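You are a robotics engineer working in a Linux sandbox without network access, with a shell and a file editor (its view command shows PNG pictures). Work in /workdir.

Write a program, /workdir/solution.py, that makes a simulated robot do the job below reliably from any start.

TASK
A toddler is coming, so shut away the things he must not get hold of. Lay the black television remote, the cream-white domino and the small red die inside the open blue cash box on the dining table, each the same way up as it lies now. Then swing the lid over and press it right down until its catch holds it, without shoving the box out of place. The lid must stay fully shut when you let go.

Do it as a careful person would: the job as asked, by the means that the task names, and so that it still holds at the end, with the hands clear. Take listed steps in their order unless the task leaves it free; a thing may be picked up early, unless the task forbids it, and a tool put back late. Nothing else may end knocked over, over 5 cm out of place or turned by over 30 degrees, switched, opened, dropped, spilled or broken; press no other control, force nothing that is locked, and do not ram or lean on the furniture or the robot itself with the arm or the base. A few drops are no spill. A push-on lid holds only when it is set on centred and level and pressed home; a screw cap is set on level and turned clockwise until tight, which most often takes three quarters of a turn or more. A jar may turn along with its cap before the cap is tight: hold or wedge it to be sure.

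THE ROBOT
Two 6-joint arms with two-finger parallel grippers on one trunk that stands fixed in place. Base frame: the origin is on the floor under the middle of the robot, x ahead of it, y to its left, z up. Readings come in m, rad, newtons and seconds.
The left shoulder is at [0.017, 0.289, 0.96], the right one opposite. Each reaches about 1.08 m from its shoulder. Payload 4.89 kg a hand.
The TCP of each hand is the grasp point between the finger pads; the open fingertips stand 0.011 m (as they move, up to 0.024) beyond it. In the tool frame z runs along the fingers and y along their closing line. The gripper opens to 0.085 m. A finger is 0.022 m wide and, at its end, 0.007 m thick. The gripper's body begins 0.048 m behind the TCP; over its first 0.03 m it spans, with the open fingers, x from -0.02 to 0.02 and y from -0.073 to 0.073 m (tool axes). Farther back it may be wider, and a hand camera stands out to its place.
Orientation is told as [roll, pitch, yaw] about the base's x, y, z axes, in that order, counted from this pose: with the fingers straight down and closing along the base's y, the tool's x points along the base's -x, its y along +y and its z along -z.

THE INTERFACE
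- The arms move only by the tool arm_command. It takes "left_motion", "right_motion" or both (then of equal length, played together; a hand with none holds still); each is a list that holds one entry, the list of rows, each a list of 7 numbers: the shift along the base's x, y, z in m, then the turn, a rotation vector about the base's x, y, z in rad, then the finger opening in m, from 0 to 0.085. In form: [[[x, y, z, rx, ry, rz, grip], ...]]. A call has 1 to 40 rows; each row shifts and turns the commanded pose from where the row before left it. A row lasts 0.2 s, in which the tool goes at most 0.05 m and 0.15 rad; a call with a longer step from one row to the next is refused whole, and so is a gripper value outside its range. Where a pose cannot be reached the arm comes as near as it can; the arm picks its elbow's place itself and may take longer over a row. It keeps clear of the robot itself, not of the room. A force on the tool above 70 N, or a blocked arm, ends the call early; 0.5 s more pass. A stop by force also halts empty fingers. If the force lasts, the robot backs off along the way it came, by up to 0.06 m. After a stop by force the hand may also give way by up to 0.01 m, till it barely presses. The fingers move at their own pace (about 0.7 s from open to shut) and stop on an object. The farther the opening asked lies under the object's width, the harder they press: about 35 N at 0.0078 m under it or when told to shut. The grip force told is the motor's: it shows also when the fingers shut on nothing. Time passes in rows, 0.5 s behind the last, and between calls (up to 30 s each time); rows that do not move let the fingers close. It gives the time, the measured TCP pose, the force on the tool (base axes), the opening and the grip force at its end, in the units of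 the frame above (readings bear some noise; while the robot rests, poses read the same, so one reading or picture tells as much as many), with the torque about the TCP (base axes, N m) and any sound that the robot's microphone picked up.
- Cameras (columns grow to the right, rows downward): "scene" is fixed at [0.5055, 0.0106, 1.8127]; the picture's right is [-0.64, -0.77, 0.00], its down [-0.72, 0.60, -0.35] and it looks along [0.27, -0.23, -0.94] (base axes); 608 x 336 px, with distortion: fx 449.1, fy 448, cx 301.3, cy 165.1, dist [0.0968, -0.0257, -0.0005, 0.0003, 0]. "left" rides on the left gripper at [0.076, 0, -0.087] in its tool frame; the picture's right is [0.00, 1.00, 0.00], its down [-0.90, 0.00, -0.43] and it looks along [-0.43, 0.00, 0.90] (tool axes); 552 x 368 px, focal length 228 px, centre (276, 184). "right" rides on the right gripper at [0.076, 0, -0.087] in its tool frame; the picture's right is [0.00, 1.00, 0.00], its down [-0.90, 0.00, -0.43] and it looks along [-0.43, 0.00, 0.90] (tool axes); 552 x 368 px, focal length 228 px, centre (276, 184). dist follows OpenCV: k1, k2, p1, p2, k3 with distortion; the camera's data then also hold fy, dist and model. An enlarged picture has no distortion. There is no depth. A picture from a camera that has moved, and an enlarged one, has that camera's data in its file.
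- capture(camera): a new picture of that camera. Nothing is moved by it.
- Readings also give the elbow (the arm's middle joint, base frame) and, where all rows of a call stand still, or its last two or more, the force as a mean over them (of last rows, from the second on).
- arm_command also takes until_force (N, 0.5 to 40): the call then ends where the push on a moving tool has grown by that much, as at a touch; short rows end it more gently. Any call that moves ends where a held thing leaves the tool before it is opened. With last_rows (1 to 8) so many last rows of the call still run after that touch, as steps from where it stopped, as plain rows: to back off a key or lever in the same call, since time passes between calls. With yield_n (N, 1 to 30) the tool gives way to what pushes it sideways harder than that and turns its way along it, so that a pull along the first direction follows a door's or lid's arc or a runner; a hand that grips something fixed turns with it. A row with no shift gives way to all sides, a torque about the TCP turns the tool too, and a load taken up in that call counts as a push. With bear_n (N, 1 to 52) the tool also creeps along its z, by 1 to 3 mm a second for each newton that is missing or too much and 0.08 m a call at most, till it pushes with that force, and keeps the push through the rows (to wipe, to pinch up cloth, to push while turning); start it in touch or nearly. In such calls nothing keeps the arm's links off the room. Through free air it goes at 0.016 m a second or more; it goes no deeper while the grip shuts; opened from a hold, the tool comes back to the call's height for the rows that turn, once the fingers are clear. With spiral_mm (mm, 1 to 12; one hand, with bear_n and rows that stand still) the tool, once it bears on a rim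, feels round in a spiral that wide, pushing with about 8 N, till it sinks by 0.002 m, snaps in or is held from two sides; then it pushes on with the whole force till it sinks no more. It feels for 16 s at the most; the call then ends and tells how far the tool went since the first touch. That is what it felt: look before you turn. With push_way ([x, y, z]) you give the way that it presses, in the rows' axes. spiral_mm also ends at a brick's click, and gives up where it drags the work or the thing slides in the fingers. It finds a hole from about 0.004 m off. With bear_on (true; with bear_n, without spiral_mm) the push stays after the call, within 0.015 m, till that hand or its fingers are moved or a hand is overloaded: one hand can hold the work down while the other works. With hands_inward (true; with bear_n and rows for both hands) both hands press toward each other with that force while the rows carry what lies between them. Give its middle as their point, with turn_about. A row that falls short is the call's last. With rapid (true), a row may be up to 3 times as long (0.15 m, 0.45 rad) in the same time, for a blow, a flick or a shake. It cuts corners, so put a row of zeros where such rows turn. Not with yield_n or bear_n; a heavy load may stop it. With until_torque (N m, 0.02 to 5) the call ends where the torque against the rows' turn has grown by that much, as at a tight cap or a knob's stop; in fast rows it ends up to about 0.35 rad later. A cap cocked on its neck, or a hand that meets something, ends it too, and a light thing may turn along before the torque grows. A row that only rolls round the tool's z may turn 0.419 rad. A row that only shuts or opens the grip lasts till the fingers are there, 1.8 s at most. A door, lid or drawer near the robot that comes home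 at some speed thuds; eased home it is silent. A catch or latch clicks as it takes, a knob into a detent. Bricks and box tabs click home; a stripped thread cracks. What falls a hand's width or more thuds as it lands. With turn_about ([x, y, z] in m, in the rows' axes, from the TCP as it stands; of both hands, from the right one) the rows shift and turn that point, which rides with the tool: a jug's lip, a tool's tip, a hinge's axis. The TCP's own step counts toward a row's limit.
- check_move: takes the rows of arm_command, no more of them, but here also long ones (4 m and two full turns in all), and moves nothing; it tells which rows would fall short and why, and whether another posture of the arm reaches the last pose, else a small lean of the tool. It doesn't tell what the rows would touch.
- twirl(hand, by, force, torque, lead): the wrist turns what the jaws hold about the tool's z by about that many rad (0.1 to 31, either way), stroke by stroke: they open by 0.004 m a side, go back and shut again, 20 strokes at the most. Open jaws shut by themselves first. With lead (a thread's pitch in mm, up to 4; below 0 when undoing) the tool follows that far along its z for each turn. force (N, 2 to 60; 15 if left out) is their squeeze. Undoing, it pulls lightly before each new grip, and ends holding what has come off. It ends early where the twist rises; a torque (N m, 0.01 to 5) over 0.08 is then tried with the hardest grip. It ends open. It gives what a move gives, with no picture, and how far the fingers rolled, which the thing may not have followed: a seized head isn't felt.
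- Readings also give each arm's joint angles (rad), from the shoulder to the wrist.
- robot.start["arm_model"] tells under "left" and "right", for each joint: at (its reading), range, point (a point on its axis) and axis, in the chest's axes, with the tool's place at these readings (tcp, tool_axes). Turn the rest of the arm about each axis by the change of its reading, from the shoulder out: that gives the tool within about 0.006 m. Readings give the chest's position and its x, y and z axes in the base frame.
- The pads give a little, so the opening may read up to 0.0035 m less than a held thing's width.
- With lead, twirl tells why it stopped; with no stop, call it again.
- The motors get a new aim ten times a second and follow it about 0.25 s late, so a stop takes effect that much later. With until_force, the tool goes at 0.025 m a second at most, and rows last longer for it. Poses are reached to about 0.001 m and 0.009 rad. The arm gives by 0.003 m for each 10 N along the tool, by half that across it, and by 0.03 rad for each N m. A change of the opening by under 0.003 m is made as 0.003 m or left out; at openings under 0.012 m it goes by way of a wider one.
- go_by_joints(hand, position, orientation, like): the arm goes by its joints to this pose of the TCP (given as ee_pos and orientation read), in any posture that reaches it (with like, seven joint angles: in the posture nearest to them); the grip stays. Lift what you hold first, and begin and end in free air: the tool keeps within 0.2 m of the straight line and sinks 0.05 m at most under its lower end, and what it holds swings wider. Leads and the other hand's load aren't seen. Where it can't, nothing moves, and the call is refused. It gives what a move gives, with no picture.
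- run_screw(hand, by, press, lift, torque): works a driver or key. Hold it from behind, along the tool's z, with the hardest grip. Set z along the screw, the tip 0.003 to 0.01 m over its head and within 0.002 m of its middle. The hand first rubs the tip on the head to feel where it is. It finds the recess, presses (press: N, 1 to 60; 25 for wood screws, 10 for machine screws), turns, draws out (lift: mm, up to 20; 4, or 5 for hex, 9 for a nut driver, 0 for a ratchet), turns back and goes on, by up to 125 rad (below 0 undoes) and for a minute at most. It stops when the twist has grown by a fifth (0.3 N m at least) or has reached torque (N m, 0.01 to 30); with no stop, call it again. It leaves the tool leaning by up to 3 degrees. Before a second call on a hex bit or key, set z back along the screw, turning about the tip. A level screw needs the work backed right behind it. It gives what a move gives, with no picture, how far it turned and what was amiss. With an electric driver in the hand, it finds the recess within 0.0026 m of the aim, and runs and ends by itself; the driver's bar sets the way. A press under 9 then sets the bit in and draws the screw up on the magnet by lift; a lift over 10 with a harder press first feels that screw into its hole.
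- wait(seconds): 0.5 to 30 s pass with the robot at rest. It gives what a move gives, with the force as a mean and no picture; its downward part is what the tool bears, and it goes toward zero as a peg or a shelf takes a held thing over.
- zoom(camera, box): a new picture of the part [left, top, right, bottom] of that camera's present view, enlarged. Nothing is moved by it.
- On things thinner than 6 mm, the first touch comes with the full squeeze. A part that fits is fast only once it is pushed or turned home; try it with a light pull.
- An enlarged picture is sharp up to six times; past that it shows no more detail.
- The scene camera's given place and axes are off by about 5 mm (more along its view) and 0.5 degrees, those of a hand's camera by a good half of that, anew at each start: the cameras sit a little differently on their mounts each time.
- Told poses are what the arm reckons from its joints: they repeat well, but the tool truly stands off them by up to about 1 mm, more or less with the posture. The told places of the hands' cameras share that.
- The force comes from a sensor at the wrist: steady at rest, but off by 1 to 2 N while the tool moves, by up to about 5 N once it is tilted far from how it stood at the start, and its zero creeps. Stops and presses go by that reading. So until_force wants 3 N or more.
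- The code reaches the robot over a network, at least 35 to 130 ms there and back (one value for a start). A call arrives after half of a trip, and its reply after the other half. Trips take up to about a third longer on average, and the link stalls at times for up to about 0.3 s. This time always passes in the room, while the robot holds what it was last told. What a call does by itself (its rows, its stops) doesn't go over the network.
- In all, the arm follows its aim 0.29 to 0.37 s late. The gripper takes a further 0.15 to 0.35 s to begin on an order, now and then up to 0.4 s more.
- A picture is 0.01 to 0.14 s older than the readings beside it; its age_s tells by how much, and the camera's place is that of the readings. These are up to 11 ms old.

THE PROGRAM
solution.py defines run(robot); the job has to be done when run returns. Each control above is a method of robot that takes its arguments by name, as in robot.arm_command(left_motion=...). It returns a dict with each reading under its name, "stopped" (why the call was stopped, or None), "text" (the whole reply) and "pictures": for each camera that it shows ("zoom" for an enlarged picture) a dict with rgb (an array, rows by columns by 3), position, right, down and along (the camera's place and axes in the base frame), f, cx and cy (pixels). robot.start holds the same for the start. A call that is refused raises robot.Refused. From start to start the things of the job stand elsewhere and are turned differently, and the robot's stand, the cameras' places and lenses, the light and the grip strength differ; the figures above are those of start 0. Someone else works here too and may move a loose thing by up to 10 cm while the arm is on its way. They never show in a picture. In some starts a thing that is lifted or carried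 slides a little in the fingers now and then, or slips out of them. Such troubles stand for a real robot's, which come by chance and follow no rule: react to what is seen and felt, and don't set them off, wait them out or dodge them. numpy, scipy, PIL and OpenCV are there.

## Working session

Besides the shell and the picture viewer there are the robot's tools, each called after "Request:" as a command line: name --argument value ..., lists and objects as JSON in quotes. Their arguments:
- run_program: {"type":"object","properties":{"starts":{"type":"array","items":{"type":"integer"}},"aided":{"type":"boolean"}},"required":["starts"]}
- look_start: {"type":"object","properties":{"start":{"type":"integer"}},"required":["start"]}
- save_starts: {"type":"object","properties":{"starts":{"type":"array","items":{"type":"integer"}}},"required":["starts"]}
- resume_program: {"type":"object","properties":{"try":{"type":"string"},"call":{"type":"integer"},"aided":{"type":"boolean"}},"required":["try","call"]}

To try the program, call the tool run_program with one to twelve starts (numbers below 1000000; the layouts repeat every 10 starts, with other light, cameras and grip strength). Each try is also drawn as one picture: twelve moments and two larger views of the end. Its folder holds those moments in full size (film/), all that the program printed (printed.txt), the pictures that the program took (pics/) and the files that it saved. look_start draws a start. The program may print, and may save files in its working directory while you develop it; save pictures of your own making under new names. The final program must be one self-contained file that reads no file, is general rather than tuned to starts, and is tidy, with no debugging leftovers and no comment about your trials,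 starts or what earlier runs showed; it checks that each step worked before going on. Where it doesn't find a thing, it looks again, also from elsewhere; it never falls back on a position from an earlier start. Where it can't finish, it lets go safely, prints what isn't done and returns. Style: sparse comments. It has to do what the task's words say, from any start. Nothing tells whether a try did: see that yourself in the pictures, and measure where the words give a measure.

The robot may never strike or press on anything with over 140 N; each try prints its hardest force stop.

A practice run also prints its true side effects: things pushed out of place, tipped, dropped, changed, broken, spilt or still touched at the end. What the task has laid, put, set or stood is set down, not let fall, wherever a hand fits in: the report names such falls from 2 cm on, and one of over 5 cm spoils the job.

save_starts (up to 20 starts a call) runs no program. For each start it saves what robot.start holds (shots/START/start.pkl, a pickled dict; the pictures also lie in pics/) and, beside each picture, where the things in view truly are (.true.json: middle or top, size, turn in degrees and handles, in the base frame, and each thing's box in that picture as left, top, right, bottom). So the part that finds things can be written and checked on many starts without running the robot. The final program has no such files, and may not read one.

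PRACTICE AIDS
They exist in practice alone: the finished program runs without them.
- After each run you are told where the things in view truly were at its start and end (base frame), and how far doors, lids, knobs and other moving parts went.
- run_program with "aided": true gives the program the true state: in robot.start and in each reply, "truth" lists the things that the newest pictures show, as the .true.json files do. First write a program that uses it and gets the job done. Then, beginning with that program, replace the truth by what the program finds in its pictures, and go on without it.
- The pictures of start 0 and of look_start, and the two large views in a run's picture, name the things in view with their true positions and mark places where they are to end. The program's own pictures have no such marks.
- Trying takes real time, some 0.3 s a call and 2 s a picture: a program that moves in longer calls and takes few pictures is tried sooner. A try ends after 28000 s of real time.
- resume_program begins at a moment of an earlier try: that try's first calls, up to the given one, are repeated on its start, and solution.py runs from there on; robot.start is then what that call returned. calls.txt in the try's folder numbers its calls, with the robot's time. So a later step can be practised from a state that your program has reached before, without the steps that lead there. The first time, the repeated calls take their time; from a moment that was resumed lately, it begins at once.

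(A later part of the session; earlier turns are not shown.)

Request:
run_program --starts '[64,65,66,67,68,69,70,71,72,73]'

```text
start 64: the program ran to its end; ended at 323 s after 113 calls; force stops 0; side effects: none; picture: runs/018_start64/film.png
truly, at the start (base frame, m): television remote middle [0.849, -0.306, 0.799], turned 153.0 degrees; cash box top [0.88, -0.03, 0.794], turned -180.0 degrees; domino middle [0.741, -0.186, 0.794], turned 146.0 degrees; dice middle [0.934, -0.401, 0.798], turned -179.0 degrees; cash box lid middle [0.88, -0.16, 0.924], turned to 105.0 degrees (shut 0.0, open 105.0)
truly, at the end (base frame, m): television remote middle [0.87, -0.035, 0.803], turned -180.0 degrees; cash box top [0.88, -0.03, 0.794], turned -180.0 degrees; domino middle [0.825, 0.016, 0.798], turned -172.0 degrees; dice middle [0.82, -0.082, 0.802], turned 7.0 degrees; cash box lid middle [0.88, -0.028, 0.866], turned to -0.0 degrees (shut 0.0, open 105.0); television remote channel down key middle [0.868, -0.035, 0.814], slid to -0.0 (shut 0.0, open 0.002); television remote volume key middle [0.901, -0.035, 0.814], slid to -0.0 (shut 0.0, open 0.002); television remote channel up key middle [0.835, -0.035, 0.814], slid to -0.0 (shut 0.0, open 0.002); cash box middle [0.88, -0.03, 0.816], turned -180.0 degrees; television remote power key middle [0.802, -0.035, 0.814], slid to -0.0 (shut 0.0, open 0.002); glass bowl middle [1.11, -0.26, 0.874], turned -180.0 degrees
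truly, parts that move: cash box lid turns from 0 (shut) to 105 (open) degrees: 105 at the start, -0 to 105 on the way, -0 at the end; television remote power key slides from 0 (shut) to 2 (open) mm: -0 at the start, -0 to -0 on the way, -0 at the end; television remote channel up key slides from 0 (shut) to 2 (open) mm: -0 at the start, -0 to -0 on the way, -0 at the end; television remote channel down key slides from 0 (shut) to 2 (open) mm: -0 at the start, -0 to -0 on the way, -0 at the end; television remote volume key slides from 0 (shut) to 2 (open) mm: -0 at the start, -0 to -0 on the way, -0 at the end
Done: all three things are in the box and its lid is latched.
calls 113 clock 322.9

start 65: the program ran to its end; ended at 307 s after 97 calls; force stops 0; side effects: none; picture: runs/018_start65/film.png
truly, at the start (base frame, m): television remote middle [0.751, -0.285, 0.799], turned 4.0 degrees; cash box top [0.88, -0.03, 0.794], turned 180.0 degrees; domino middle [0.783, -0.375, 0.794], turned -139.0 degrees; dice middle [0.8, -0.431, 0.798], turned 17.0 degrees; cash box lid middle [0.88, -0.16, 0.924], turned to 105.0 degrees (shut 0.0, open 105.0); television remote volume key middle [0.72, -0.287, 0.81], slid to -0.0 (shut 0.0, open 0.002); television remote channel down key middle [0.753, -0.285, 0.81], slid to -0.0 (shut 0.0, open 0.002); television remote channel up key middle [0.786, -0.283, 0.81], slid to -0.0 (shut 0.0, open 0.002); television remote power key middle [0.819, -0.281, 0.81], slid to -0.0 (shut 0.0, open 0.002)
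truly, at the end (base frame, m): television remote middle [0.871, -0.036, 0.803], turned -180.0 degrees; cash box top [0.88, -0.03, 0.794], turned 180.0 degrees; domino middle [0.825, 0.014, 0.798], turned -172.0 degrees; dice middle [0.828, -0.085, 0.802], turned -171.0 degrees; cash box lid middle [0.88, -0.028, 0.866], turned to -0.0 degrees (shut 0.0, open 105.0); television remote channel down key middle [0.869, -0.036, 0.814], slid to -0.0 (shut 0.0, open 0.002); television remote volume key middle [0.902, -0.036, 0.814], slid to -0.0 (shut 0.0, open 0.002); television remote channel up key middle [0.836, -0.036, 0.814], slid to -0.0 (shut 0.0, open 0.002); cash box middle [0.88, -0.03, 0.816], turned 180.0 degrees; television remote power key middle [0.803, -0.037, 0.814], slid to -0.0 (shut 0.0, open 0.002); glass bowl middle [1.11, -0.26, 0.874], turned 180.0 degrees
truly, parts that move: cash box lid turns from 0 (shut) to 105 (open) degrees: 105 at the start, -0 to 105 on the way, -0 at the end; television remote volume key slides from 0 (shut) to 2 (open) mm: -0 at the start, -0 to -0 on the way, -0 at the end; television remote channel down key slides from 0 (shut) to 2 (open) mm: -0 at the start, -0 to -0 on the way, -0 at the end; television remote channel up key slides from 0 (shut) to 2 (open) mm: -0 at the start, -0 to -0 on the way, -0 at the end; television remote power key slides from 0 (shut) to 2 (open) mm: -0 at the start, -0 to -0 on the way, -0 at the end
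Done: all three things are in the box and its lid is latched.
calls 97 clock 306.9

start 66: the program ran to its end; ended at 302 s after 98 calls; force stops 0; side effects: none; picture: runs/018_start66/film.png
truly, at the start (base frame, m): television remote middle [0.884, -0.546, 0.799], turned 176.0 degrees; cash box top [0.93, -0.13, 0.794], turned 180.0 degrees; domino middle [0.793, -0.454, 0.794], turned -86.0 degrees; dice middle [0.887, -0.303, 0.798], turned -112.0 degrees; cash box lid middle [0.93, -0.26, 0.924], turned to 105.0 degrees (shut 0.0, open 105.0)
truly, at the end (base frame, m): television remote middle [0.921, -0.135, 0.803], turned -180.0 degrees; cash box top [0.93, -0.13, 0.794], turned 180.0 degrees; domino middle [0.875, -0.075, 0.798], turned 0.0 degrees; dice middle [0.875, -0.186, 0.802], turned 94.0 degrees; cash box lid middle [0.93, -0.128, 0.866], turned to -0.0 degrees (shut 0.0, open 105.0); television remote channel down key middle [0.919, -0.135, 0.814], slid to -0.0 (shut 0.0, open 0.002); television remote volume key middle [0.952, -0.135, 0.814], slid to -0.0 (shut 0.0, open 0.002); television remote channel up key middle [0.886, -0.135, 0.814], slid to -0.0 (shut 0.0, open 0.002); cash box middle [0.93, -0.13, 0.816], turned 180.0 degrees; television remote power key middle [0.853, -0.135, 0.814], slid to -0.0 (shut 0.0, open 0.002); glass bowl middle [1.16, -0.36, 0.874], turned 180.0 degrees
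truly, parts that move: cash box lid turns from 0 (shut) to 105 (open) degrees: 105 at the start, -0 to 105 on the way, -0 at the end; television remote power key slides from 0 (shut) to 2 (open) mm: -0 at the start, -0 to -0 on the way, -0 at the end; television remote channel up key slides from 0 (shut) to 2 (open) mm: -0 at the start, -0 to -0 on the way, -0 at the end; television remote channel down key slides from 0 (shut) to 2 (open) mm: -0 at the start, -0 to -0 on the way, -0 at the end; television remote volume key slides from 0 (shut) to 2 (open) mm: -0 at the start, -0 to -0 on the way, -0 at the end
Done: all three things are in the box and its lid is latched.
calls 98 clock 302.0

start 67: the program ran to its end; ended at 361 s after 130 calls; force stops 0; side effects: none; picture: runs/018_start67/film.png
truly, at the start (base frame, m): television remote middle [0.737, -0.28, 0.799], turned 111.0 degrees; cash box top [0.88, -0.08, 0.794], turned -180.0 degrees; domino middle [0.886, -0.238, 0.794], turned 12.0 degrees; dice middle [0.722, -0.485, 0.798], turned 20.0 degrees; cash box lid middle [0.88, -0.21, 0.924], turned to 105.0 degrees (shut 0.0, open 105.0)
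truly, at the end (base frame, m): television remote middle [0.867, -0.085, 0.803], turned 0.0 degrees; cash box top [0.88, -0.08, 0.794], turned 180.0 degrees; domino middle [0.83, -0.034, 0.798], turned 0.0 degrees; dice middle [0.819, -0.134, 0.802], turned 91.0 degrees; cash box lid middle [0.88, -0.078, 0.866], turned to -0.0 degrees (shut 0.0, open 105.0); television remote channel down key middle [0.869, -0.085, 0.814], slid to -0.0 (shut 0.0, open 0.002); television remote channel up key middle [0.902, -0.085, 0.814], slid to -0.0 (shut 0.0, open 0.002); television remote volume key middle [0.836, -0.085, 0.814], slid to -0.0 (shut 0.0, open 0.002); cash box middle [0.88, -0.08, 0.816], turned 180.0 degrees; television remote power key middle [0.935, -0.085, 0.814], slid to -0.0 (shut 0.0, open 0.002); glass bowl middle [1.11, -0.31, 0.874], turned -180.0 degrees
truly, parts that move: cash box lid turns from 0 (shut) to 105 (open) degrees: 105 at the start, -0 to 105 on the way, -0 at the end; television remote power key slides from 0 (shut) to 2 (open) mm: -0 at the start, -0 to -0 on the way, -0 at the end; television remote channel up key slides from 0 (shut) to 2 (open) mm: -0 at the start, -0 to -0 on the way, -0 at the end; television remote channel down key slides from 0 (shut) to 2 (open) mm: -0 at the start, -0 to -0 on the way, -0 at the end; television remote volume key slides from 0 (shut) to 2 (open) mm: -0 at the start, -0 to -0 on the way, -0 at the end
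Setback: the die is not where it was
Done: all three things are in the box and its lid is latched.
calls 130 clock 360.7

start 68: the program ran to its end; ended at 298 s after 99 calls; force stops 0; side effects: none; picture: runs/018_start68/film.png
truly, at the start (base frame, m): television remote middle [0.908, -0.4, 0.799], turned -80.0 degrees; cash box top [0.88, -0.08, 0.794], turned -180.0 degrees; domino middle [0.785, -0.354, 0.794], turned 102.0 degrees; dice middle [0.7, -0.351, 0.798], turned 26.0 degrees; cash box lid middle [0.88, -0.21, 0.924], turned to 105.0 degrees (shut 0.0, open 105.0)
truly, at the end (base frame, m): television remote middle [0.87, -0.084, 0.803], turned 180.0 degrees; cash box top [0.88, -0.08, 0.794], turned -180.0 degrees; domino middle [0.832, -0.034, 0.798], turned 180.0 degrees; dice middle [0.819, -0.133, 0.802], turned 180.0 degrees; cash box lid middle [0.88, -0.078, 0.866], turned to -0.0 degrees (shut 0.0, open 105.0); television remote channel down key middle [0.868, -0.084, 0.814], slid to -0.0 (shut 0.0, open 0.002); television remote volume key middle [0.901, -0.085, 0.814], slid to -0.0 (shut 0.0, open 0.002); television remote channel up key middle [0.835, -0.084, 0.814], slid to -0.0 (shut 0.0, open 0.002); cash box middle [0.88, -0.08, 0.816], turned -180.0 degrees; television remote power key middle [0.802, -0.084, 0.814], slid to -0.0 (shut 0.0, open 0.002); glass bowl middle [1.11, -0.31, 0.874], turned -180.0 degrees
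truly, parts that move: cash box lid turns from 0 (shut) to 105 (open) degrees: 105 at the start, -0 to 105 on the way, -0 at the end; television remote volume key slides from 0 (shut) to 2 (open) mm: -0 at the start, -0 to -0 on the way, -0 at the end; television remote channel down key slides from 0 (shut) to 2 (open) mm: -0 at the start, -0 to -0 on the way, -0 at the end; television remote channel up key slides from 0 (shut) to 2 (open) mm: -0 at the start, -0 to -0 on the way, -0 at the end; television remote power key slides from 0 (shut) to 2 (open) mm: -0 at the start, -0 to -0 on the way, -0 at the end
Done: all three things are in the box and its lid is latched.
calls 99 clock 297.8

start 69: the program ran to its end; ended at 333 s after 111 calls; force stops 0; side effects: none; picture: runs/018_start69/film.png
truly, at the start (base frame, m): television remote middle [0.819, -0.425, 0.799], turned -94.0 degrees; cash box top [0.88, -0.08, 0.794], turned -180.0 degrees; domino middle [0.915, -0.249, 0.794], turned -104.0 degrees; dice middle [0.914, -0.47, 0.798], turned -68.0 degrees; cash box lid middle [0.88, -0.21, 0.924], turned to 105.0 degrees (shut 0.0, open 105.0)
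truly, at the end (base frame, m): television remote middle [0.867, -0.086, 0.803], turned -180.0 degrees; cash box top [0.88, -0.08, 0.794], turned -180.0 degrees; domino middle [0.831, -0.035, 0.798], turned 180.0 degrees; dice middle [0.82, -0.135, 0.802], turned -90.0 degrees; cash box lid middle [0.88, -0.078, 0.866], turned to -0.0 degrees (shut 0.0, open 105.0); television remote channel down key middle [0.865, -0.086, 0.814], slid to -0.0 (shut 0.0, open 0.002); television remote volume key middle [0.898, -0.086, 0.814], slid to -0.0 (shut 0.0, open 0.002); television remote channel up key middle [0.832, -0.086, 0.814], slid to -0.0 (shut 0.0, open 0.002); cash box middle [0.88, -0.08, 0.816], turned -180.0 degrees; television remote power key middle [0.799, -0.086, 0.814], slid to -0.0 (shut 0.0, open 0.002); glass bowl middle [1.11, -0.31, 0.874], turned -180.0 degrees
truly, parts that move: cash box lid turns from 0 (shut) to 105 (open) degrees: 105 at the start, -0 to 105 on the way, -0 at the end; television remote volume key slides from 0 (shut) to 2 (open) mm: -0 at the start, -0 to -0 on the way, -0 at the end; television remote channel down key slides from 0 (shut) to 2 (open) mm: -0 at the start, -0 to -0 on the way, -0 at the end; television remote channel up key slides from 0 (shut) to 2 (open) mm: -0 at the start, -0 to -0 on the way, -0 at the end; television remote power key slides from 0 (shut) to 2 (open) mm: -0 at the start, -0 to -0 on the way, -0 at the end
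Done: all three things are in the box and its lid is latched.
calls 111 clock 333.1

start 70: the program ran to its end; ended at 380 s after 131 calls; force stops 0; side effects: none; picture: runs/018_start70/film.png
truly, at the start (base frame, m): television remote middle [0.834, -0.303, 0.799], turned -98.0 degrees; cash box top [0.88, -0.08, 0.794], turned -180.0 degrees; domino middle [0.74, -0.222, 0.794], turned -52.0 degrees; dice middle [0.806, -0.426, 0.798], turned 19.0 degrees; cash box lid middle [0.88, -0.21, 0.924], turned to 105.0 degrees (shut 0.0, open 105.0)
truly, at the end (base frame, m): television remote middle [0.867, -0.086, 0.803], turned 180.0 degrees; cash box top [0.88, -0.08, 0.794], turned -180.0 degrees; domino middle [0.833, -0.035, 0.798], turned -180.0 degrees; dice middle [0.821, -0.134, 0.802], turned 179.0 degrees; cash box lid middle [0.88, -0.078, 0.866], turned to -0.0 degrees (shut 0.0, open 105.0); television remote channel down key middle [0.865, -0.086, 0.814], slid to -0.0 (shut 0.0, open 0.002); television remote volume key middle [0.898, -0.087, 0.814], slid to -0.0 (shut 0.0, open 0.002); television remote channel up key middle [0.832, -0.086, 0.814], slid to -0.0 (shut 0.0, open 0.002); cash box middle [0.88, -0.08, 0.816], turned -180.0 degrees; television remote power key middle [0.799, -0.086, 0.814], slid to -0.0 (shut 0.0, open 0.002); glass bowl middle [1.11, -0.31, 0.874], turned -180.0 degrees
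truly, parts that move: cash box lid turns from 0 (shut) to 105 (open) degrees: 105 at the start, -0 to 105 on the way, -0 at the end; television remote volume key slides from 0 (shut) to 2 (open) mm: -0 at the start, -0 to -0 on the way, -0 at the end; television remote channel down key slides from 0 (shut) to 2 (open) mm: -0 at the start, -0 to -0 on the way, -0 at the end; television remote channel up key slides from 0 (shut) to 2 (open) mm: -0 at the start, -0 to -0 on the way, -0 at the end; television remote power key slides from 0 (shut) to 2 (open) mm: -0 at the start, -0 to -0 on the way, -0 at the end
Setback: the die is not where it was
Done: all three things are in the box and its lid is latched.
calls 131 clock 380.5

start 71: the program ran to its end; ended at 1351 s after 604 calls; force stops 0; side effects: none; picture: runs/018_start71/film.png
truly, at the start (base frame, m): television remote middle [0.884, -0.318, 0.799], turned -53.0 degrees; cash box top [0.88, -0.03, 0.794], turned 180.0 degrees; domino middle [0.872, -0.171, 0.794], turned -85.0 degrees; dice middle [0.752, -0.197, 0.798], turned 18.0 degrees; cash box lid middle [0.88, -0.16, 0.924], turned to 105.0 degrees (shut 0.0, open 105.0)
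truly, at the end (base frame, m): television remote middle [0.869, -0.034, 0.803], turned 0.0 degrees; cash box top [0.88, -0.03, 0.794], turned 180.0 degrees; domino middle [0.825, 0.018, 0.798], turned 8.0 degrees; dice middle [0.819, -0.083, 0.802], turned -175.0 degrees; cash box lid middle [0.88, -0.028, 0.866], turned to -0.0 degrees (shut 0.0, open 105.0); television remote channel down key middle [0.871, -0.034, 0.814], slid to -0.0 (shut 0.0, open 0.002); television remote channel up key middle [0.904, -0.034, 0.814], slid to -0.0 (shut 0.0, open 0.002); television remote volume key middle [0.838, -0.034, 0.814], slid to -0.0 (shut 0.0, open 0.002); cash box middle [0.88, -0.03, 0.816], turned 180.0 degrees; television remote power key middle [0.937, -0.034, 0.814], slid to -0.0 (shut 0.0, open 0.002); glass bowl middle [1.11, -0.26, 0.874], turned 180.0 degrees
truly, parts that move: cash box lid turns from 0 (shut) to 105 (open) degrees: 105 at the start, -0 to 105 on the way, -0 at the end; television remote volume key slides from 0 (shut) to 2 (open) mm: -0 at the start, -0 to -0 on the way, -0 at the end; television remote channel down key slides from 0 (shut) to 2 (open) mm: -0 at the start, -0 to -0 on the way, -0 at the end; television remote channel up key slides from 0 (shut) to 2 (open) mm: -0 at the start, -0 to -0 on the way, -0 at the end; television remote power key slides from 0 (shut) to 2 (open) mm: -0 at the start, -0 to -0 on the way, -0 at the end
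Setback: the die is not where it was
Setback: stopped in row 13 (right hand): the held thing left the tool; the commanded pose is now the measured one
Setback: stopped in row 20 (right hand): the held thing left the tool; the commanded pose is now the measured one
Done: all three things are in the box and its lid is latched.
calls 604 clock 1351.0

start 72: the program ran to its end; ended at 413 s after 138 calls; force stops 0; side effects: none; picture: runs/018_start72/film.png
truly, at the start (base frame, m): television remote middle [0.741, -0.37, 0.799], turned -45.0 degrees; cash box top [0.88, -0.03, 0.794], turned 180.0 degrees; domino middle [0.943, -0.202, 0.794], turned 93.0 degrees; dice middle [0.978, -0.452, 0.798], turned -130.0 degrees; cash box lid middle [0.88, -0.16, 0.924], turned to 105.0 degrees (shut 0.0, open 105.0); television remote volume key middle [0.719, -0.348, 0.81], slid to -0.0 (shut 0.0, open 0.002); television remote channel down key middle [0.742, -0.372, 0.81], slid to -0.0 (shut 0.0, open 0.002); television remote channel up key middle [0.766, -0.395, 0.81], slid to -0.0 (shut 0.0, open 0.002); television remote power key middle [0.789, -0.418, 0.81], slid to -0.0 (shut 0.0, open 0.002)
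truly, at the end (base frame, m): television remote middle [0.867, -0.036, 0.803], turned -180.0 degrees; cash box top [0.88, -0.03, 0.794], turned 180.0 degrees; domino middle [0.825, 0.015, 0.798], turned 9.0 degrees; dice middle [0.825, -0.084, 0.802], turned 98.0 degrees; cash box lid middle [0.88, -0.028, 0.866], turned to -0.0 degrees (shut 0.0, open 105.0); television remote channel down key middle [0.865, -0.036, 0.814], slid to -0.0 (shut 0.0, open 0.002); television remote volume key middle [0.898, -0.036, 0.814], slid to -0.0 (shut 0.0, open 0.002); television remote channel up key middle [0.832, -0.036, 0.814], slid to -0.0 (shut 0.0, open 0.002); cash box middle [0.88, -0.03, 0.816], turned 180.0 degrees; television remote power key middle [0.799, -0.036, 0.814], slid to -0.0 (shut 0.0, open 0.002); glass bowl middle [1.11, -0.26, 0.874], turned 180.0 degrees
truly, parts that move: cash box lid turns from 0 (shut) to 105 (open) degrees: 105 at the start, -0 to 105 on the way, -0 at the end; television remote volume key slides from 0 (shut) to 2 (open) mm: -0 at the start, -0 to -0 on the way, -0 at the end; television remote channel down key slides from 0 (shut) to 2 (open) mm: -0 at the start, -0 to -0 on the way, -0 at the end; television remote channel up key slides from 0 (shut) to 2 (open) mm: -0 at the start, -0 to -0 on the way, -0 at the end; television remote power key slides from 0 (shut) to 2 (open) mm: -0 at the start, -0 to -0 on the way, -0 at the end
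Setback: the remote is not where it was
Done: all three things are in the box and its lid is latched.
calls 138 clock 412.4

start 73: the program ran to its end; ended at 287 s after 97 calls; force stops 0; side effects: none; picture: runs/018_start73/film.png
truly, at the start (base frame, m): television remote middle [0.838, -0.374, 0.799], turned 75.0 degrees; cash box top [0.88, -0.03, 0.794], turned -180.0 degrees; domino middle [0.696, -0.285, 0.794], turned -49.0 degrees; dice middle [0.952, -0.347, 0.798], turned 100.0 degrees; cash box lid middle [0.88, -0.16, 0.924], turned to 105.0 degrees (shut 0.0, open 105.0)
truly, at the end (base frame, m): television remote middle [0.868, -0.035, 0.803], turned 0.0 degrees; cash box top [0.88, -0.03, 0.794], turned -180.0 degrees; domino middle [0.824, 0.017, 0.798], turned 9.0 degrees; dice middle [0.816, -0.083, 0.802], turned -34.0 degrees; cash box lid middle [0.88, -0.028, 0.866], turned to -0.0 degrees (shut 0.0, open 105.0); television remote channel down key middle [0.87, -0.035, 0.814], slid to -0.0 (shut 0.0, open 0.002); television remote channel up key middle [0.903, -0.035, 0.814], slid to -0.0 (shut 0.0, open 0.002); television remote volume key middle [0.837, -0.035, 0.814], slid to -0.0 (shut 0.0, open 0.002); cash box middle [0.88, -0.03, 0.816], turned -180.0 degrees; television remote power key middle [0.936, -0.035, 0.814], slid to -0.0 (shut 0.0, open 0.002); glass bowl middle [1.11, -0.26, 0.874], turned -180.0 degrees
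truly, parts that move: cash box lid turns from 0 (shut) to 105 (open) degrees: 105 at the start, -0 to 105 on the way, -0 at the end; television remote power key slides from 0 (shut) to 2 (open) mm: -0 at the start, -0 to -0 on the way, -0 at the end; television remote channel up key slides from 0 (shut) to 2 (open) mm: -0 at the start, -0 to -0 on the way, -0 at the end; television remote channel down key slides from 0 (shut) to 2 (open) mm: -0 at the start, -0 to -0 on the way, -0 at the end; television remote volume key slides from 0 (shut) to 2 (open) mm: -0 at the start, -0 to -0 on the way, -0 at the end
Done: all three things are in the box and its lid is latched.
calls 97 clock 286.9
```

```bash
cd /workdir && grep -v -E "touch|confirm" runs/018_start71/events.txt | cut -c1-300
```

```text
 15    38 read_die -> 1
 15    38 survey -> [ 0.8795 -0.0298  0.7893] 6.287 lid 105.0 bowl [ 1.1035 -0.2698  0.7893] | ['remote [ 0.8816 -0.3193  0.7893] -53', 'domino [ 0.8698 -0.1728  0.7893] -86', 'die [ 0.7502 -0.1981  0.7893] 18'] {'remote': True, 'domino': True, 'die': 1}
 15    38 take remote [ 0.8816 -0.3193  0.7893] -53 w0.046 o0.064 cost 0.0 skew 0.0 turn False pose [ 0.8816 -0.3193  0.8147  0.     -0.     -0.9203]
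 25    64 take -> 0.046
 25    64 lay remote [ 0.8495 -0.4498  0.7893] 315
 32    78 lay -> 
 32    78 take remote [ 0.8495 -0.4498  0.7893] 315 w0.046 o0.064 cost 1.6 skew 0.0 turn False pose [ 0.824  -0.4243  0.8173 -0.3702 -0.3702 -0.7854]
 41    96 take -> 0.046
 41    96 lay remote [ 0.8692 -0.0348  0.7933] 360
 51   139 lay -> 
 53   141 check_box -> ['domino [ 0.8698 -0.1728  0.7893] -86', 'die [ 0.7502 -0.1981  0.7893] 18', 'remote [ 0.8658 -0.0337  0.7933] 357']
 53   141 take domino [ 0.8698 -0.1728  0.7893] -86 w0.024 o0.042 cost 1.0 skew 0.0 turn False pose [ 0.8704 -0.1821  0.8159  0.7835  0.0552  1.6411]
 64   168 take -> 0.024
 64   168 lay domino [ 0.8195 -0.3598  0.7893] 255
 70   181 lay -> 
 70   181 take domino [ 0.8195 -0.3598  0.7893] 255 w0.048 o0.066 cost 0.0 skew 0.0 turn False pose [ 0.8214 -0.3603  0.8141  0.0452  0.1686 -0.2618]
 79   202 take -> 0.048
 79   202 lay domino [0.8244 0.0158 0.7933] 367
 89   239 lay -> 
 91   244 check_box -> ['die [ 0.7502 -0.1981  0.7893] 18', 'remote [ 0.8654 -0.0343  0.7933] 358', 'domino [0.8228 0.017  0.7933] 368']
 91   244 take die [ 0.7502 -0.1981  0.7893] 18 w0.016 o0.034 cost 0.8 skew 0.0 turn False pose [ 0.7531 -0.2071  0.8175  0.7486  0.2375 -1.2636]
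 97   258 recover the die is not where it was pose [ 0.7573 -0.2161  0.8432  0.7466  0.2457 -1.2579] width 0.0340
112   293 survey -> [ 0.8799 -0.0302  0.7898] 6.284 lid 105.0 bowl [ 1.1039 -0.2622  0.7898] | ['remote [ 0.8668 -0.0358  0.7938] 361', 'domino [0.8229 0.0168 0.7938] 367', 'die [ 0.8152 -0.2182  0.7898] 13'] {'remote': True, 'domino': True, 'die': 1}
112   293 take die [ 0.8152 -0.2182  0.7898] 13 w0.016 o0.034 cost 0.7 skew 0.0 turn False pose [ 0.8172 -0.2268  0.8188  0.6792  0.1613 -1.3376]
121   317 take -> 0.016
121   317 lay die [ 0.8202 -0.0854  0.7938] 547
123   339 recover stopped in row 13 (right hand): the held thing left the tool; the commanded pose is now the measured one pose [ 0.7021 -0.2156  0.8316 -0.6198 -0.5013  1.5583] width 0.0040
138   375 survey -> [ 0.8798 -0.0305  0.7895] 0.000 lid 105.0 bowl [ 1.1038 -0.2705  0.7895] | ['remote [ 0.8669 -0.0364  0.7935] 361', 'domino [0.8232 0.0164 0.7935] 368', 'die [ 0.7551 -0.219   0.7895] 43'] {'remote': True, 'domino': True, 'die': 1}
146   394 read_die -> 1
146   394 wrong_face -> 1
146   394 take die [ 0.7558 -0.2197  0.7895] 29 w0.016 o0.034 cost 0.2 skew 0.0 turn False pose [ 0.7523 -0.2216  0.8191  0.1266 -0.2291  0.5049]
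155   409 take -> 0.016
155   409 lay die [ 0.7898 -0.3305  0.7895] 15
161   420 lay -> 
179   470 read_die -> 1
179   470 wrong_face -> 1
179   470 take die [ 0.7945 -0.3286  0.7895] 5 w0.016 o0.034 cost 0.0 skew 0.0 turn False pose [ 0.7945 -0.3286  0.8171  0.     -0.      0.0948]
188   491 take -> 0.016
188   491 lay die [ 0.7898 -0.3305  0.7895] 0
194   501 lay -> 
209   538 read_die -> 1
209   538 wrong_face -> 1
209   538 take die [ 0.7945 -0.3298  0.7895] -17 w0.016 o0.034 cost 0.0 skew 0.0 turn False pose [ 0.7945 -0.3298  0.8171  0.     -0.     -0.2945]
218   558 take -> 0.016
218   558 lay die [ 0.7898 -0.3305  0.7895] 345
224   568 lay -> 
232   583 read_die -> 1
232   583 wrong_face -> 1
232   583 take die [ 0.7851 -0.3288  0.7895] 353 w0.016 o0.034 cost 0.0 skew 0.0 turn False pose [ 0.7851 -0.3288  0.8171  0.     -0.     -0.1201]
241   598 take -> 0.016
241   598 lay die [ 0.7898 -0.3305  0.7895] 0
247   608 lay -> 
262   644 read_die -> 1
262   644 wrong_face -> 1
262   644 take die [ 0.7918 -0.3291  0.7895] -16 w0.016 o0.034 cost 0.0 skew 0.0 turn False pose [ 0.7918 -0.3291  0.8171  0.     -0.     -0.2718]
271   664 take -> 0.016
271   664 lay die [ 0.7898 -0.3305  0.7895] 345
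277   674 lay -> 
285   688 read_die -> 1
285   688 wrong_face -> 1
285   688 take die [ 0.787  -0.3301  0.7895] 344 w0.016 o0.034 cost 0.0 skew 0.0 turn False pose [ 0.787  -0.3301  0.8171  0.     -0.     -0.2833]
294   703 take -> 0.016
294   703 lay die [ 0.7898 -0.3305  0.7895] 345
300   714 lay -> 
308   728 read_die -> 1
308   728 wrong_face -> 1
308   728 take die [ 0.7883 -0.3297  0.7895] 342 w0.016 o0.034 cost 0.0 skew 0.0 turn False pose [ 0.7883 -0.3297  0.8171  0.     -0.     -0.3069]
317   743 take -> 0.016
317   743 lay die [ 0.7898 -0.3305  0.7895] 345
323   752 lay -> 
331   767 read_die -> 1
331   767 wrong_face -> 1
331   767 take die [ 0.7872 -0.3302  0.7895] 344 w0.016 o0.034 cost 0.0 skew 0.0 turn False pose [ 0.7872 -0.3302  0.8171  0.     -0.     -0.2817]
340   782 take -> 0.016
340   782 lay die [ 0.7898 -0.3305  0.7895] 345
346   792 lay -> 
354   806 read_die -> 1
354   806 wrong_face -> 1
354   806 take die [ 0.7883 -0.3301  0.7895] 345 w0.016 o0.034 cost 0.0 skew 0.0 turn False pose [ 0.7883 -0.3301  0.8171  0.     -0.     -0.2637]
363   821 take -> 0.016
363   821 lay die [ 0.7898 -0.3305  0.7895] 345
369   831 lay -> 
377   845 read_die -> 1
377   845 wrong_face -> 1
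377   845 take die [ 0.7884 -0.3307  0.7895] 343 w0.016 o0.034 cost 0.0 skew 0.0 turn False pose [ 0.7884 -0.3307  0.8171  0.     -0.     -0.2962]
386   860 take -> 0.016
386   860 lay die [ 0.7898 -0.3305  0.7895] 345
392   870 lay -> 
400   884 read_die -> 1
400   884 wrong_face -> 1
400   884 take die [ 0.7884 -0.3306  0.7895] 345 w0.016 o0.034 cost 0.0 skew 0.0 turn False pose [ 0.7884 -0.3306  0.8171  0.     -0.     -0.2555]
409   899 take -> 0.016
409   899 lay die [ 0.7898 -0.3305  0.7895] 345
415   909 lay -> 
423   924 read_die -> 1
423   924 wrong_face -> 1
423   924 take die [ 0.788  -0.3308  0.7895] 345 w0.016 o0.034 cost 0.0 skew 0.0 turn False pose [ 0.788  -0.3308  0.8171  0.     -0.     -0.2567]
432   939 take -> 0.016
432   939 lay die [ 0.7898 -0.3305  0.7895] 345
438   949 lay -> 
446   963 read_die -> 1
446   963 wrong_face -> 1
446   963 take die [ 0.7875 -0.3301  0.7895] 342 w0.016 o0.034 cost 0.0 skew 0.0 turn False pose [ 0.7875 -0.3301  0.8171  0.     -0.     -0.3061]
455   978 take -> 0.016
455   978 lay die [ 0.7898 -0.3305  0.7895] 345
461   987 lay -> 
469  1002 read_die -> 1
469  1002 wrong_face -> 1
469  1002 take die [ 0.7887 -0.3297  0.7895] 344 w0.016 o0.034 cost 0.0 skew 0.0 turn False pose [ 0.7887 -0.3297  0.8171  0.     -0.     -0.2786]
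478  1017 take -> 0.016
478  1017 lay die [ 0.7898 -0.3305  0.7895] 345
484  1026 lay -> 
492  1041 read_die -> 1
492  1041 wrong_face -> 1
492  1041 take die [ 0.7886 -0.33    0.7895] 344 w0.016 o0.034 cost 0.0 skew 0.0 turn False pose [ 0.7886 -0.33    0.8171  0.     -0.     -0.2733]
501  1056 take -> 0.016
501  1056 lay die [ 0.7898 -0.3305  0.7895] 345
507  1065 lay -> 
519  1089 read_die -> 1
519  1089 wrong_face -> 1
519  1089 take die [ 0.7921 -0.3319  0.7895] 325 w0.016 o0.034 cost 0.9 skew 0.0 turn True pose [ 0.8049 -0.341   0.8181  0.3039  0.4264  2.5224]
528  1104 take -> 0.016
528  1104 lay die [ 0.7898 -0.3305  0.7895] 210
537  1142 lay -> 
539  1148 read_die -> 0
539  1148 wrong_face -> 0
539  1148 take die [ 0.7891 -0.331   0.7895] 208 w0.016 o0.034 cost 0.6 skew 0.0 turn False pose [ 0.7932 -0.3388  0.8185  0.6166  0.3275 -1.0825]
548  1168 take -> 0.016
548  1168 lay die [ 0.8194 -0.0859  0.7935] 7
549  1183 recover stopped in row 20 (right hand): the held thing left the tool; the commanded pose is now the measured one pose [ 0.7905 -0.3349  0.8358 -0.0209  0.5977  0.2912] width 0.0048
564  1215 survey -> [ 0.88   -0.0303  0.7899] 6.285 lid 105.0 bowl [ 1.104  -0.2623  0.7899] | ['remote [ 0.8666 -0.0354  0.7939] 360', 'domino [0.823  0.0164 0.7939] 368', 'die [ 0.7823 -0.3346  0.7899] -7'] {'remote': True, 'domino': True, 'die': 1}
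566  1223 read_die -> 0
566  1223 wrong_face -> 0
566  1223 take die [ 0.7824 -0.3341  0.7899] -14 w0.016 o0.034 cost 0.7 skew 0.0 turn False pose [ 0.7803 -0.3427  0.8189  0.6783 -0.1653 -1.8098]
575  1245 take -> 0.016
575  1245 lay die [ 0.8188 -0.0845  0.7939] 546
586  1288 lay -> 
588  1295 check_box -> ['remote [ 0.8656 -0.0348  0.7939] 358', 'domino [0.8231 0.0169 0.7939] 368', 'die [ 0.8182 -0.084   0.7939] 540']
590  1299 lid_stands -> True
597  1326 lid_stands -> False
604  1351 press_lid -> True
### 593 arm_command heard: click
```

```bash
cd /workdir && cat src/c_vision.py
```

```text
# ---------------------------------------------------------------- seeing

def blur(image, sigma):
    return cv2.GaussianBlur(image, (0, 0), sigma)


def soft(values):
    return values / (1 + np.abs(values))


def sample(image, pixels):
    flat = pixels.reshape(-1, 2).astype(np.float32)
    rows = np.resize(flat, (len(flat) // 1024 + 1, 1024, 2))
    values = cv2.remap(image, rows, None, cv2.INTER_LINEAR, borderMode=cv2.BORDER_REPLICATE)
    return values.ravel()[:len(flat)].reshape(pixels.shape[:-1])


class View:
    """A picture, its camera and the parts of it that the camera's own hand leaves free."""

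    def __init__(self, picture, arm=None, opening=WIDE, mount=(0,) * 6, tint=None):
        rgb, self.f, self.centre = picture["rgb"], picture["f"], np.array([picture["cx"], picture["cy"]]) - 0.5
        if "dist" in picture:
            lens = np.array([[self.f, 0, self.centre[0]], [0, picture["fy"], self.centre[1]], [0, 0, 1]])
            rgb = cv2.undistort(rgb, lens, np.array(picture["dist"]), None, lens * [1, self.f / picture["fy"], 1])
        self.told = np.array(picture["position"]), np.c_[picture["right"], picture["down"], picture["along"]]
        self.remount(np.array(mount))
        self.free = np.pad(np.ones((rgb.shape[0] - 6, rgb.shape[1] - 6), np.float32), 3)
        self.pads = []
        if arm is not None:
            self.mask_hand(arm, opening)
        if tint is None:
            pixels = rgb[self.free > 0][::7] + 1.0
            pale = pixels[pixels.min(1) >= np.median(pixels.min(1))]
            tint = np.median(pale / pale.mean(1, keepdims=True), axis=0)
        self.tint = tint
        self.rgb = blur((rgb / tint).astype(np.float32), 0.7)
        self.red, self.green, self.blue = np.log(self.rgb + 12).transpose(2, 0, 1)

    def remount(self, mount):
        """Corrects the camera's told place by a shift and a turn in its own axes."""
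        eye, axes = self.told
        self.eye, self.axes = eye + axes @ mount[:3], axes @ turn(mount[3:])

    def project(self, points):
        local = (points - self.eye) @ self.axes
        return local[..., :2] / np.maximum(local[..., 2:], 0.01) * self.f + self.centre

    def cover(self, shapes):
        """Mask of the convex hulls of groups of points."""
        mask = np.zeros(self.free.shape, np.uint8)
        for shape in shapes:
            if ((shape - self.eye) @ self.axes[:, 2]).max() > 0:
                cv2.fillConvexPoly(mask, cv2.convexHull(np.round(self.project(shape) * 4).astype(np.int32)), 1, shift=2)
        return mask.astype(np.float32)

    def mask_hand(self, arm, opening):
        tip, face = tip_reach(opening), opening / 2
        pad = corners((-PAD_HALF, face, tip - 0.035), (PAD_HALF, face + 0.0075, tip))
        finger = corners((-0.014, face - 0.003, tip - 0.045), (0.014, face + 0.012, tip + 0.003))
        links = np.r_[corners((-0.02, face - 0.003, tip - 0.055), (0.016, face + 0.034, tip - 0.042)),
                      corners((-0.02, 0.004, -0.085), (0.02, 0.06, -0.075))]
        palm = corners((-0.036, 0, -0.1), (0.036, 0.045, -0.068))
        eye, axes = self.told
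        parts = [eye + (part * [1, side, 1] - arm.camera) @ arm.camera_axes @ axes.T
                 for part in (pad, finger, links, palm) for side in (-1, 1)]
        self.pads = parts[:2]
        self.free *= 1 - self.cover(parts)

    def box_blue(self, least=0.12):
        return np.clip((self.blue - 0.7 * self.red - 0.3 * self.green - least) / 0.3, 0, 1)


def box_shapes(box):
    """Points whose convex hulls are the box's body and its lid, with their rounded edges."""
    angles = np.radians(np.add.outer(np.arange(0, 360, 90), [0, 30, 60, 90]))
    middles = np.array([[1, 1], [-1, 1], [-1, -1], [1, -1]])[:, None] * (BOX_HALF - 0.007)

    def ring(radius, height):
        points = middles + radius * np.stack([np.cos(angles), np.sin(angles)], axis=-1)
        return np.c_[points.reshape(-1, 2), np.full(16, height)]

    body = np.r_[ring(0.007, 0), ring(0.007, RIM)]
    lid = np.r_[ring(0.007, 0), ring(0.007, 0.019), ring(0.004, 0.025), ring(-0.002, LID_THICK)] - HINGE * [0, 1, 0]
    return [box.to_room(body), box.to_room(HINGE + lid @ about(0, box.lid).T)]


def search_box(views):
    """The open box, roughly, with nothing known beforehand; None where there is none."""
    seeds, gains = [], []
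    for view in views:
        blue = view.box_blue() * view.free
        gains.append((3 * blue - view.free) / (2 * blue.sum() + 2000))
        _, _, stats, middles = cv2.connectedComponentsWithStats((blue > 0.9).astype(np.uint8))
        for k in 1 + np.argsort(-stats[1:, 4])[:2]:
            ray = view.axes @ [*(middles[k] - view.centre), view.f]
            for area, yaw in product((0.02, 0.03, 0.04, 0.055, 0.07), np.radians(np.arange(0, 360, 30))):
                seeds.append([*(view.eye + ray * np.sqrt(area / stats[k, 4]) - about(2, yaw) @ [0, -0.06, 0.08]), yaw])

    def misfit(values):
        shapes = box_shapes(Box(np.array(values[:3]), values[3]))
        return -np.mean([np.vdot(view.cover(shapes), gain) for view, gain in zip(views, gains)])

    simplex = np.r_[np.zeros((1, 4)), np.diag([0.04, 0.04, 0.04, 0.3])]
    fits = [minimize(misfit, seed, method="Nelder-Mead", options=dict(initial_simplex=seed + simplex, xatol=0.002, fatol=0.002))
            for seed in sorted(seeds, key=misfit)[:16]]
    best = min(fits, key=lambda fit: fit.fun, default=None)
    return Box(best.x[:3], best.x[3]) if best and best.fun < -0.2 else None


def trace(view, shape, inside, free, reach, count):
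    """Points on a convex shape's outline, as blends of its corners, with their normals and the edges found there."""
    pixels = view.project(shape)
    hull = cv2.convexHull(pixels.astype(np.float32), returnPoints=False)[:, 0]
    sides = pixels[np.roll(hull, -1)] - pixels[hull]
    ends = np.r_[0, np.cumsum(np.linalg.norm(sides, axis=1))]
    side, share = np.divmod(np.interp(np.linspace(0, ends[-1], count, False), ends, np.arange(len(ends))), 1)
    side, share, one = side.astype(int), share[:, None], np.eye(len(shape))
    blends = one[hull[side]] * (1 - share) + one[np.roll(hull, -1)[side]] * share
    middles, normals = view.project(blends @ shape), unit(sides[side] @ [[0, -1], [1, 0]])
    steps = np.arange(-reach, reach + 0.1, 0.5)
    probes = middles[:, None] + steps[:, None] * normals[:, None]
    profiles = sample(inside, probes)
    good = (sample(free, probes).min(1) > 0.9) & (profiles[:, 0] > 0.5) & (profiles[:, -1] < 0.5)
    if reach > 5:
        offsets = steps[np.cumsum(profiles - 0.5, axis=1).argmax(1)]
    else:
        rise = np.diff(sample(view.rgb[..., 0], probes), axis=1)
        peaks = np.maximum(rise - 0.6 * rise.max(1, keepdims=True), 0) + 1e-6
        offsets = peaks @ (steps[1:] - 0.25) / peaks.sum(1)
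    return blends[good], normals[good], (middles + offsets[:, None] * normals)[good]


def fit_box(views, box, mount):
    """Fits the outlines of the box and the finger pads to a hand's views; gives the box and how the camera sits."""
    values = np.r_[box.foot, box.yaw, box.lid, 0, mount]
    usual = np.r_[values[:5], np.zeros(7)]
    spread = np.r_[0.02, 0.02, 0.02, 0.1, 0.03, 1, np.repeat([0.003, 0.005], 3)]

    def shapes_for(values):
        for view in views:
            view.remount(values[6:])
        return box_shapes(Box(values[:3], *values[3:5]))

    def misses(values):
        shapes, bleed = shapes_for(values), values[5]
        return np.concatenate([((view.project(blends @ (shapes + view.pads)[part]) - found) * normals).sum(1) + bleed
                               for view, part, blends, normals, found in traces])

    for reach in (16, 12, 7, 4, 4):
        shapes, traces = shapes_for(values), []
        for view in views:
            blue, light = view.box_blue(), view.rgb[..., 1]
            dark = np.clip(1.2 - 2 * light / np.percentile(light, 75), 0, 1)
            for k in (0, 1):
                free = view.free * (1 - view.cover([shapes[1 - k]]))
                traces.append((view, k, *trace(view, shapes[k], blue, free, reach, 150)))
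                traces.append((view, 2 + k, *trace(view, view.pads[k], dark, 1 - blue, reach, 40)))
        for _ in range(3):
            miss = misses(values)
            slopes = np.array([misses(values + step) - miss for step in 1e-4 * np.diag(spread)]).T / 1e-4
            weights = 0.1 / (1 + (miss / (0.2 * reach)) ** 2)
            pull = slopes.T @ (weights * miss) + (values - usual) / spread
            values = values - spread * np.linalg.solve(slopes.T * weights @ slopes + np.eye(12), pull)
    if (np.abs(misses(values)) < 1.5).sum() < 50 * len(views):
        raise Trouble("the box's outline does not fit the pictures")
    return Box(values[:3], *values[3:5]), values[6:]


def pooled(views, images, masks, points):
    """Mean of the images over all views and over the last axis of points, which is a function of the view."""
    total = weight = 0
    for view, image, mask in zip(views, images, masks):
        pixels = view.project(points(view))
        total, weight = total + sample(image * mask, pixels).mean(-1), weight + sample(mask, pixels).mean(-1)
    return total / (weight + 0.3)


def find_edge(views, box):
    """The table's edge toward the robot, where its grey gives way to wood, as inward direction and offset."""
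    angles, gaps = np.meshgrid(np.radians(np.arange(-45, 46, 1.0)), np.arange(0.09, 0.7, 0.004))
    axes = about(2, angles.ravel())
    inward, feet = axes[:, :, 0], box.foot - gaps.reshape(-1, 1) * axes[:, :, 0]
    points = feet[:, None] + np.linspace(-0.45, 0.45, 25)[:, None] * axes[:, None, :, 1]
    wood = [np.clip((view.red - view.blue) / 0.3, 0, 1) for view in views]
    masks = [view.free * (1 - view.cover(box_shapes(box))) for view in views]
    outer, inner = (pooled(views, wood, masks, lambda _: points + shift * inward[:, None]) for shift in (-0.006, 0.006))
    best = np.argmax(outer - inner)
    if outer[best] - inner[best] < 0.15:
        raise Trouble("the table's edge is not to be seen")
    return inward[best], feet[best] @ inward[best]


def find_chair_gap(views, world):
    """The stretch of the table's edge beside the lid where the light floor shows instead of a dark chair back."""
    direction, offset = world.edge
    along = np.cross(UP, direction)
    stations = world.box.to_room(HINGE) @ along + np.arange(-40, 41) * 0.01
    points = (stations[:, None, None] * along + (offset - np.linspace(CHAIR_NEAR, CHAIR_FAR, 17))[:, None] * direction
              + UP * (world.table + CHAIR_RISE - 0.02))
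    light = [sample(blur(view.rgb[..., 1], 1.5) * view.free, view.project(points)) / np.percentile(view.rgb[..., 1], 75)
             for view in views]
    taken = np.r_[0, np.flatnonzero(np.max(light, axis=0).min(1) < 0.37), 80]
    low, high = stations[taken[taken <= 40].max()] + 0.015, stations[taken[taken >= 40].min()] - 0.015
    return low, max(low, high)


def find_bowl(views, world):
    """The foot of the glass bowl, a round patch of fine detail that keeps its place in all views, or None."""
    feet = (world.box.foot + flat_grid(0.6, 0.008)).reshape(-1, 3)
    feet = feet[(world.inland(feet) > 0.1) & (np.min([wall.distance(feet) for wall in world.box.walls()], axis=0) > 0.07)]
    circle = about(2, np.arange(24) * np.pi / 12)[:, :, 0]
    details = [np.clip(blur(np.abs(view.green - blur(view.green, 1.5)), 1.0) / 0.02 - 0.4, 0, 1) for view in views]
    masks = [cv2.erode(view.free * (1 - view.cover(box_shapes(world.box))), np.ones((7, 7))) for view in views]

    def on_ring(radius, height):
        middles = feet[:, None] + UP * height
        return pooled(views, details, masks, lambda view: middles + radius * unit(np.cross(middles - view.eye, circle)))

    scores = on_ring(0.03, 0.015) + sum(weight * on_ring(share * BOWL_RADIUS, BOWL_MIDDLE)
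                                        for share, weight in ((0.81, 1), (0.94, 1), (1.12, -2)))
    return feet[scores.argmax()] if scores.max() > 1 else None


def clear_of(view, world, name):
    """Where in the view nothing stands before the table or the box's inside, but for the named thing."""
    body, _ = box_shapes(world.box)
    mouth = world.box.to_room(corners((*-INNER_HALF, RIM), (*INNER_HALF, RIM)))
    others = [thing.solid() for thing in world.things.values() if thing.name != name]
    shapes = [solid.middle + corners(-solid.half - 0.001, solid.half + 0.001) @ solid.axes.T
              for solid in world.box.lid_solids() + others]
    if world.bowl is not None:
        directions = unit(np.array(list(product((-2, -1, 1, 2), repeat=3))))
        shapes.append(world.bowl + UP * BOWL_MIDDLE + BOWL_RADIUS * directions)
    clear = 1 - cv2.dilate(view.cover([body]), np.ones((3, 3))) + view.cover([mouth])
    return view.free * clear * (1 - view.cover(shapes)) > 0


def look_of(view, world, name):
    """A picture in which the thing is lighter than the table and the box's floor; NaN where it would be hidden."""
    if name == "remote":
        look = -view.green / 0.2 - 10 * view.box_blue(0.3)
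    elif name == "domino":
        look = (view.red - view.blue + view.green) / 0.12
    else:
        look = (view.red - view.green) / 0.15
    return np.where(clear_of(view, world, name), look, np.nan)


def outline_scores(layers, thing, spots, step, count=8):
    """How well the thing's four sides show, about 1 at best, if it lies at each of the spots (x, y, z, yaw)."""
    length, width, height = thing.size
    normals = about(2, np.arange(4) * np.pi / 2)[:, None, :, 0]
    along = np.linspace(-0.75, 0.75, count)[:, None] * np.cross(UP, normals)
    axes = about(2, spots[:, 3]).transpose(0, 2, 1)[:, None]
    points = spots[:, None, None, :3] + ((normals + along) * [length / 2, width / 2, 0]) @ axes
    normals = normals @ axes
    total = weight = marks = 0
    for view, look in layers:
        facing = ((view.eye - points[:, :, :1]) * normals).sum(-1, keepdims=True) > 0
        rim = points + UP * height * (~facing | (thing.name == "domino"))
        reach = max(step, 1.2 * np.linalg.norm(view.eye - spots[0, :3]) / view.f)
        inner, outer = (sample(look, view.project(rim + k * reach * normals)) for k in (-1, 1))
        contrast = soft(inner - outer)
        if thing.name == "domino":
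            # In a shadow the domino is darker than the table, but its dark middle line still shows.
            contrast = np.maximum(contrast, -0.35 * contrast)
            bar = (rim[:, 0] + rim[:, 2, ::-1]) / 2
            left, middle, right = (sample(look, view.project(bar + k * (0.002 + reach) * normals[:, 0])) for k in (-1, 0, 1))
            marks = marks + np.nansum(soft(np.minimum(left, right) - middle).clip(0), axis=-1) / count
        total, weight = total + np.nansum(contrast, axis=-1) / count, weight + np.isfinite(contrast).mean(-1)
    sides = (total + 0.03) / (weight + 0.15)
    return 0.6 * sides.mean(-1) + 0.4 * sides.min(-1) + 0.25 * marks / (weight.mean(-1) + 0.15)


def likely_spots(layers, world, thing, radius):
    """A few distinct spots within the radius of the thing's foot where its outline fits roughly."""
    length, width, height = thing.size
    cell = width / 6
    feet = thing.foot + flat_grid(radius, cell)
    feet[..., 2] = world.support(feet)
    edges = [soft(np.hypot(*np.gradient(sample(look, view.project(feet + UP * height / 2))))) ** 2 for view, look in layers]
    edges = np.nansum(edges, axis=0) / (np.isfinite(edges).sum(0) + 0.3)
    busy = blur(edges, np.sqrt(length * width) / cell / 2).ravel()
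    feet = feet.reshape(-1, 3)[np.argsort(-busy)]
    feet = feet[(world.inland(feet) > width / 3) & (world.inland(feet) < TABLE_REACH)][:2000]
    yaws = np.arange(0, thing.period, 2.5 * cell / length)
    spots = np.c_[np.repeat(feet, len(yaws), axis=0), np.tile(yaws, len(feet))]
    if not len(spots):
        return []
    scores, best = outline_scores(layers, thing, spots, cell, 3), []
    for _ in range(6):
        best.append(spots[scores.argmax()])
        scores[np.linalg.norm(spots[:, :2] - best[-1][:2], axis=1) < width] = -1
    return best


def find_thing(views, world, thing, radius, known=True):
    """The thing as it lies within the radius of its foot, or None; a place already known needs less evidence."""
    layers = [(view, look_of(view, world, thing.name)) for view in views]
    length, width, _ = thing.size
    random, best, best_score = np.random.default_rng(0), None, 0.48 if thing.name == "domino" else 0.42
    for spot in [np.r_[thing.foot, thing.yaw]] * known + likely_spots(layers, world, thing, radius):
        spots, scores = spot[None], np.zeros(1)
        for scale in width / 6 * np.array([1, 1, 0.6, 0.35, 0.2, 0.1]):
            spots = np.repeat(spots[np.argsort(-scores)[:4]], 40, axis=0)
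            spots[1:] += scale * random.normal(size=spots[1:].shape) * [0.7, 0.7, 0, 2 / length]
            spots[:, 2] = world.support(spots[:, :3])
            spots[:, 3] = thing.yaw + wrap(spots[:, 3] - thing.yaw, thing.period)
            moved = np.linalg.norm(spots[:, :3] - thing.foot, axis=1) + abs(spots[:, 3] - thing.yaw) * (length - width) / 2
            scores = outline_scores(layers, thing, spots, max(scale, width / 16)) + known * 0.12 * np.exp(-(moved / width) ** 2)
        if scores.max() > best_score:
            best, best_score = spots[scores.argmax()], scores.max()
    return None if best is None else replace(thing, foot=best[:3], yaw=best[3])


def shows_top(view, thing):
    """Whether the remote's red key or the domino's dark line faces up."""
    top, axes = thing.foot + UP * thing.size[2], about(2, thing.yaw)
    if thing.long:
        ends = np.array([[[x * side, 0, 0] for x in np.arange(0.058, 0.08, 0.002)] for side in (-1, 1)])
        redness = sample(view.red - view.green, view.project(top + ends @ axes.T))
        return np.ptp(np.median(redness, axis=1)) > 0.08
    across = np.array([[[x, y, 0] for y in (-0.005, 0, 0.005)] for x in np.arange(-0.007, 0.007, 0.0004)])
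    light = sample(view.green, view.project(top + across @ axes.T)).mean(1)
    return min(light[:5].max(), light[-5:].max()) - light[5:-5].min() > 0.1


def count_pips(view, world, die):
    """The pips on those faces of the die that show clearly, as pairs of a number in FACES and a count."""
    clear, middle, readings = clear_of(view, world, "die").astype(np.float32), die.solid().middle, []
    patch = flat_grid(0.01, 0.0005)
    offset = np.abs(patch).max(-1)
    ring = (np.abs(np.linalg.norm(flat_grid(0.003, 0.0005), axis=-1) - 0.0025) < 0.0003).astype(np.uint8)
    for face, normal in enumerate(FACES @ about(2, die.yaw).T):
        across = np.cross(UP, normal) if face % 5 else about(2, die.yaw)[:, 0]
        pixels = view.project(middle + normal * die.size[0] / 2 + patch @ np.array([across, np.cross(normal, across), normal]))
        facing = unit(view.eye - middle) @ normal
        if facing < 0.42 or sample(clear, pixels)[offset < 0.0051].min() < 0.5:
            continue
        white = blur(sample(view.green, pixels), 1)
        strength = (white - cv2.dilate(white, ring)) * (offset < 0.007)
        dots = (strength > max(0.08, 0.45 * strength.max())).astype(np.uint8)
        pips = (cv2.connectedComponentsWithStats(dots)[3][1:] - 20) * 0.0005
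        between = (offset < 0.0046) & (cv2.dilate(dots, np.ones((7, 7))) == 0)
        if not len(pips):
            # The six is blank, which only a sharp view without glare can tell.
            sharp = np.linalg.norm(view.eye - middle) / view.f / facing < 0.001
            if sharp and sample(view.red - view.green, pixels)[between].min() > 0.25:
                readings.append((face, 6))
        elif len(pips) < 6 and np.linalg.norm(pips.mean(0)) < 0.003:
            radii = np.sort(np.linalg.norm(pips - pips.mean(0), axis=1))
            regular = np.abs(radii - 0.0052 * (np.arange(len(pips)) >= len(pips) % 2)).max() < 0.0015
            if regular and (white[between] < white[dots > 0].mean() - 0.15).all():
                readings.append((face, len(pips)))
    return readings


def settle(readings, question):
    """The answer that the readings of the die's faces bear out, or None; opposite faces add up to seven."""
    support = {}
    for up, ahead, left in product(range(1, 7), repeat=3):
        faces = (up, ahead, left, 7 - ahead, 7 - left, 7 - up)
        if len(set(faces)) == 6:
            votes = sum(0.7 if count == 6 else 1 for face, count in readings if faces[face] == count)
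            support[question(faces)] = max(support.get(question(faces), 0), votes)
    best, second = sorted(support, key=support.get, reverse=True)[:2]
    return best if support[best] - support[second] > 0.9 else None
```

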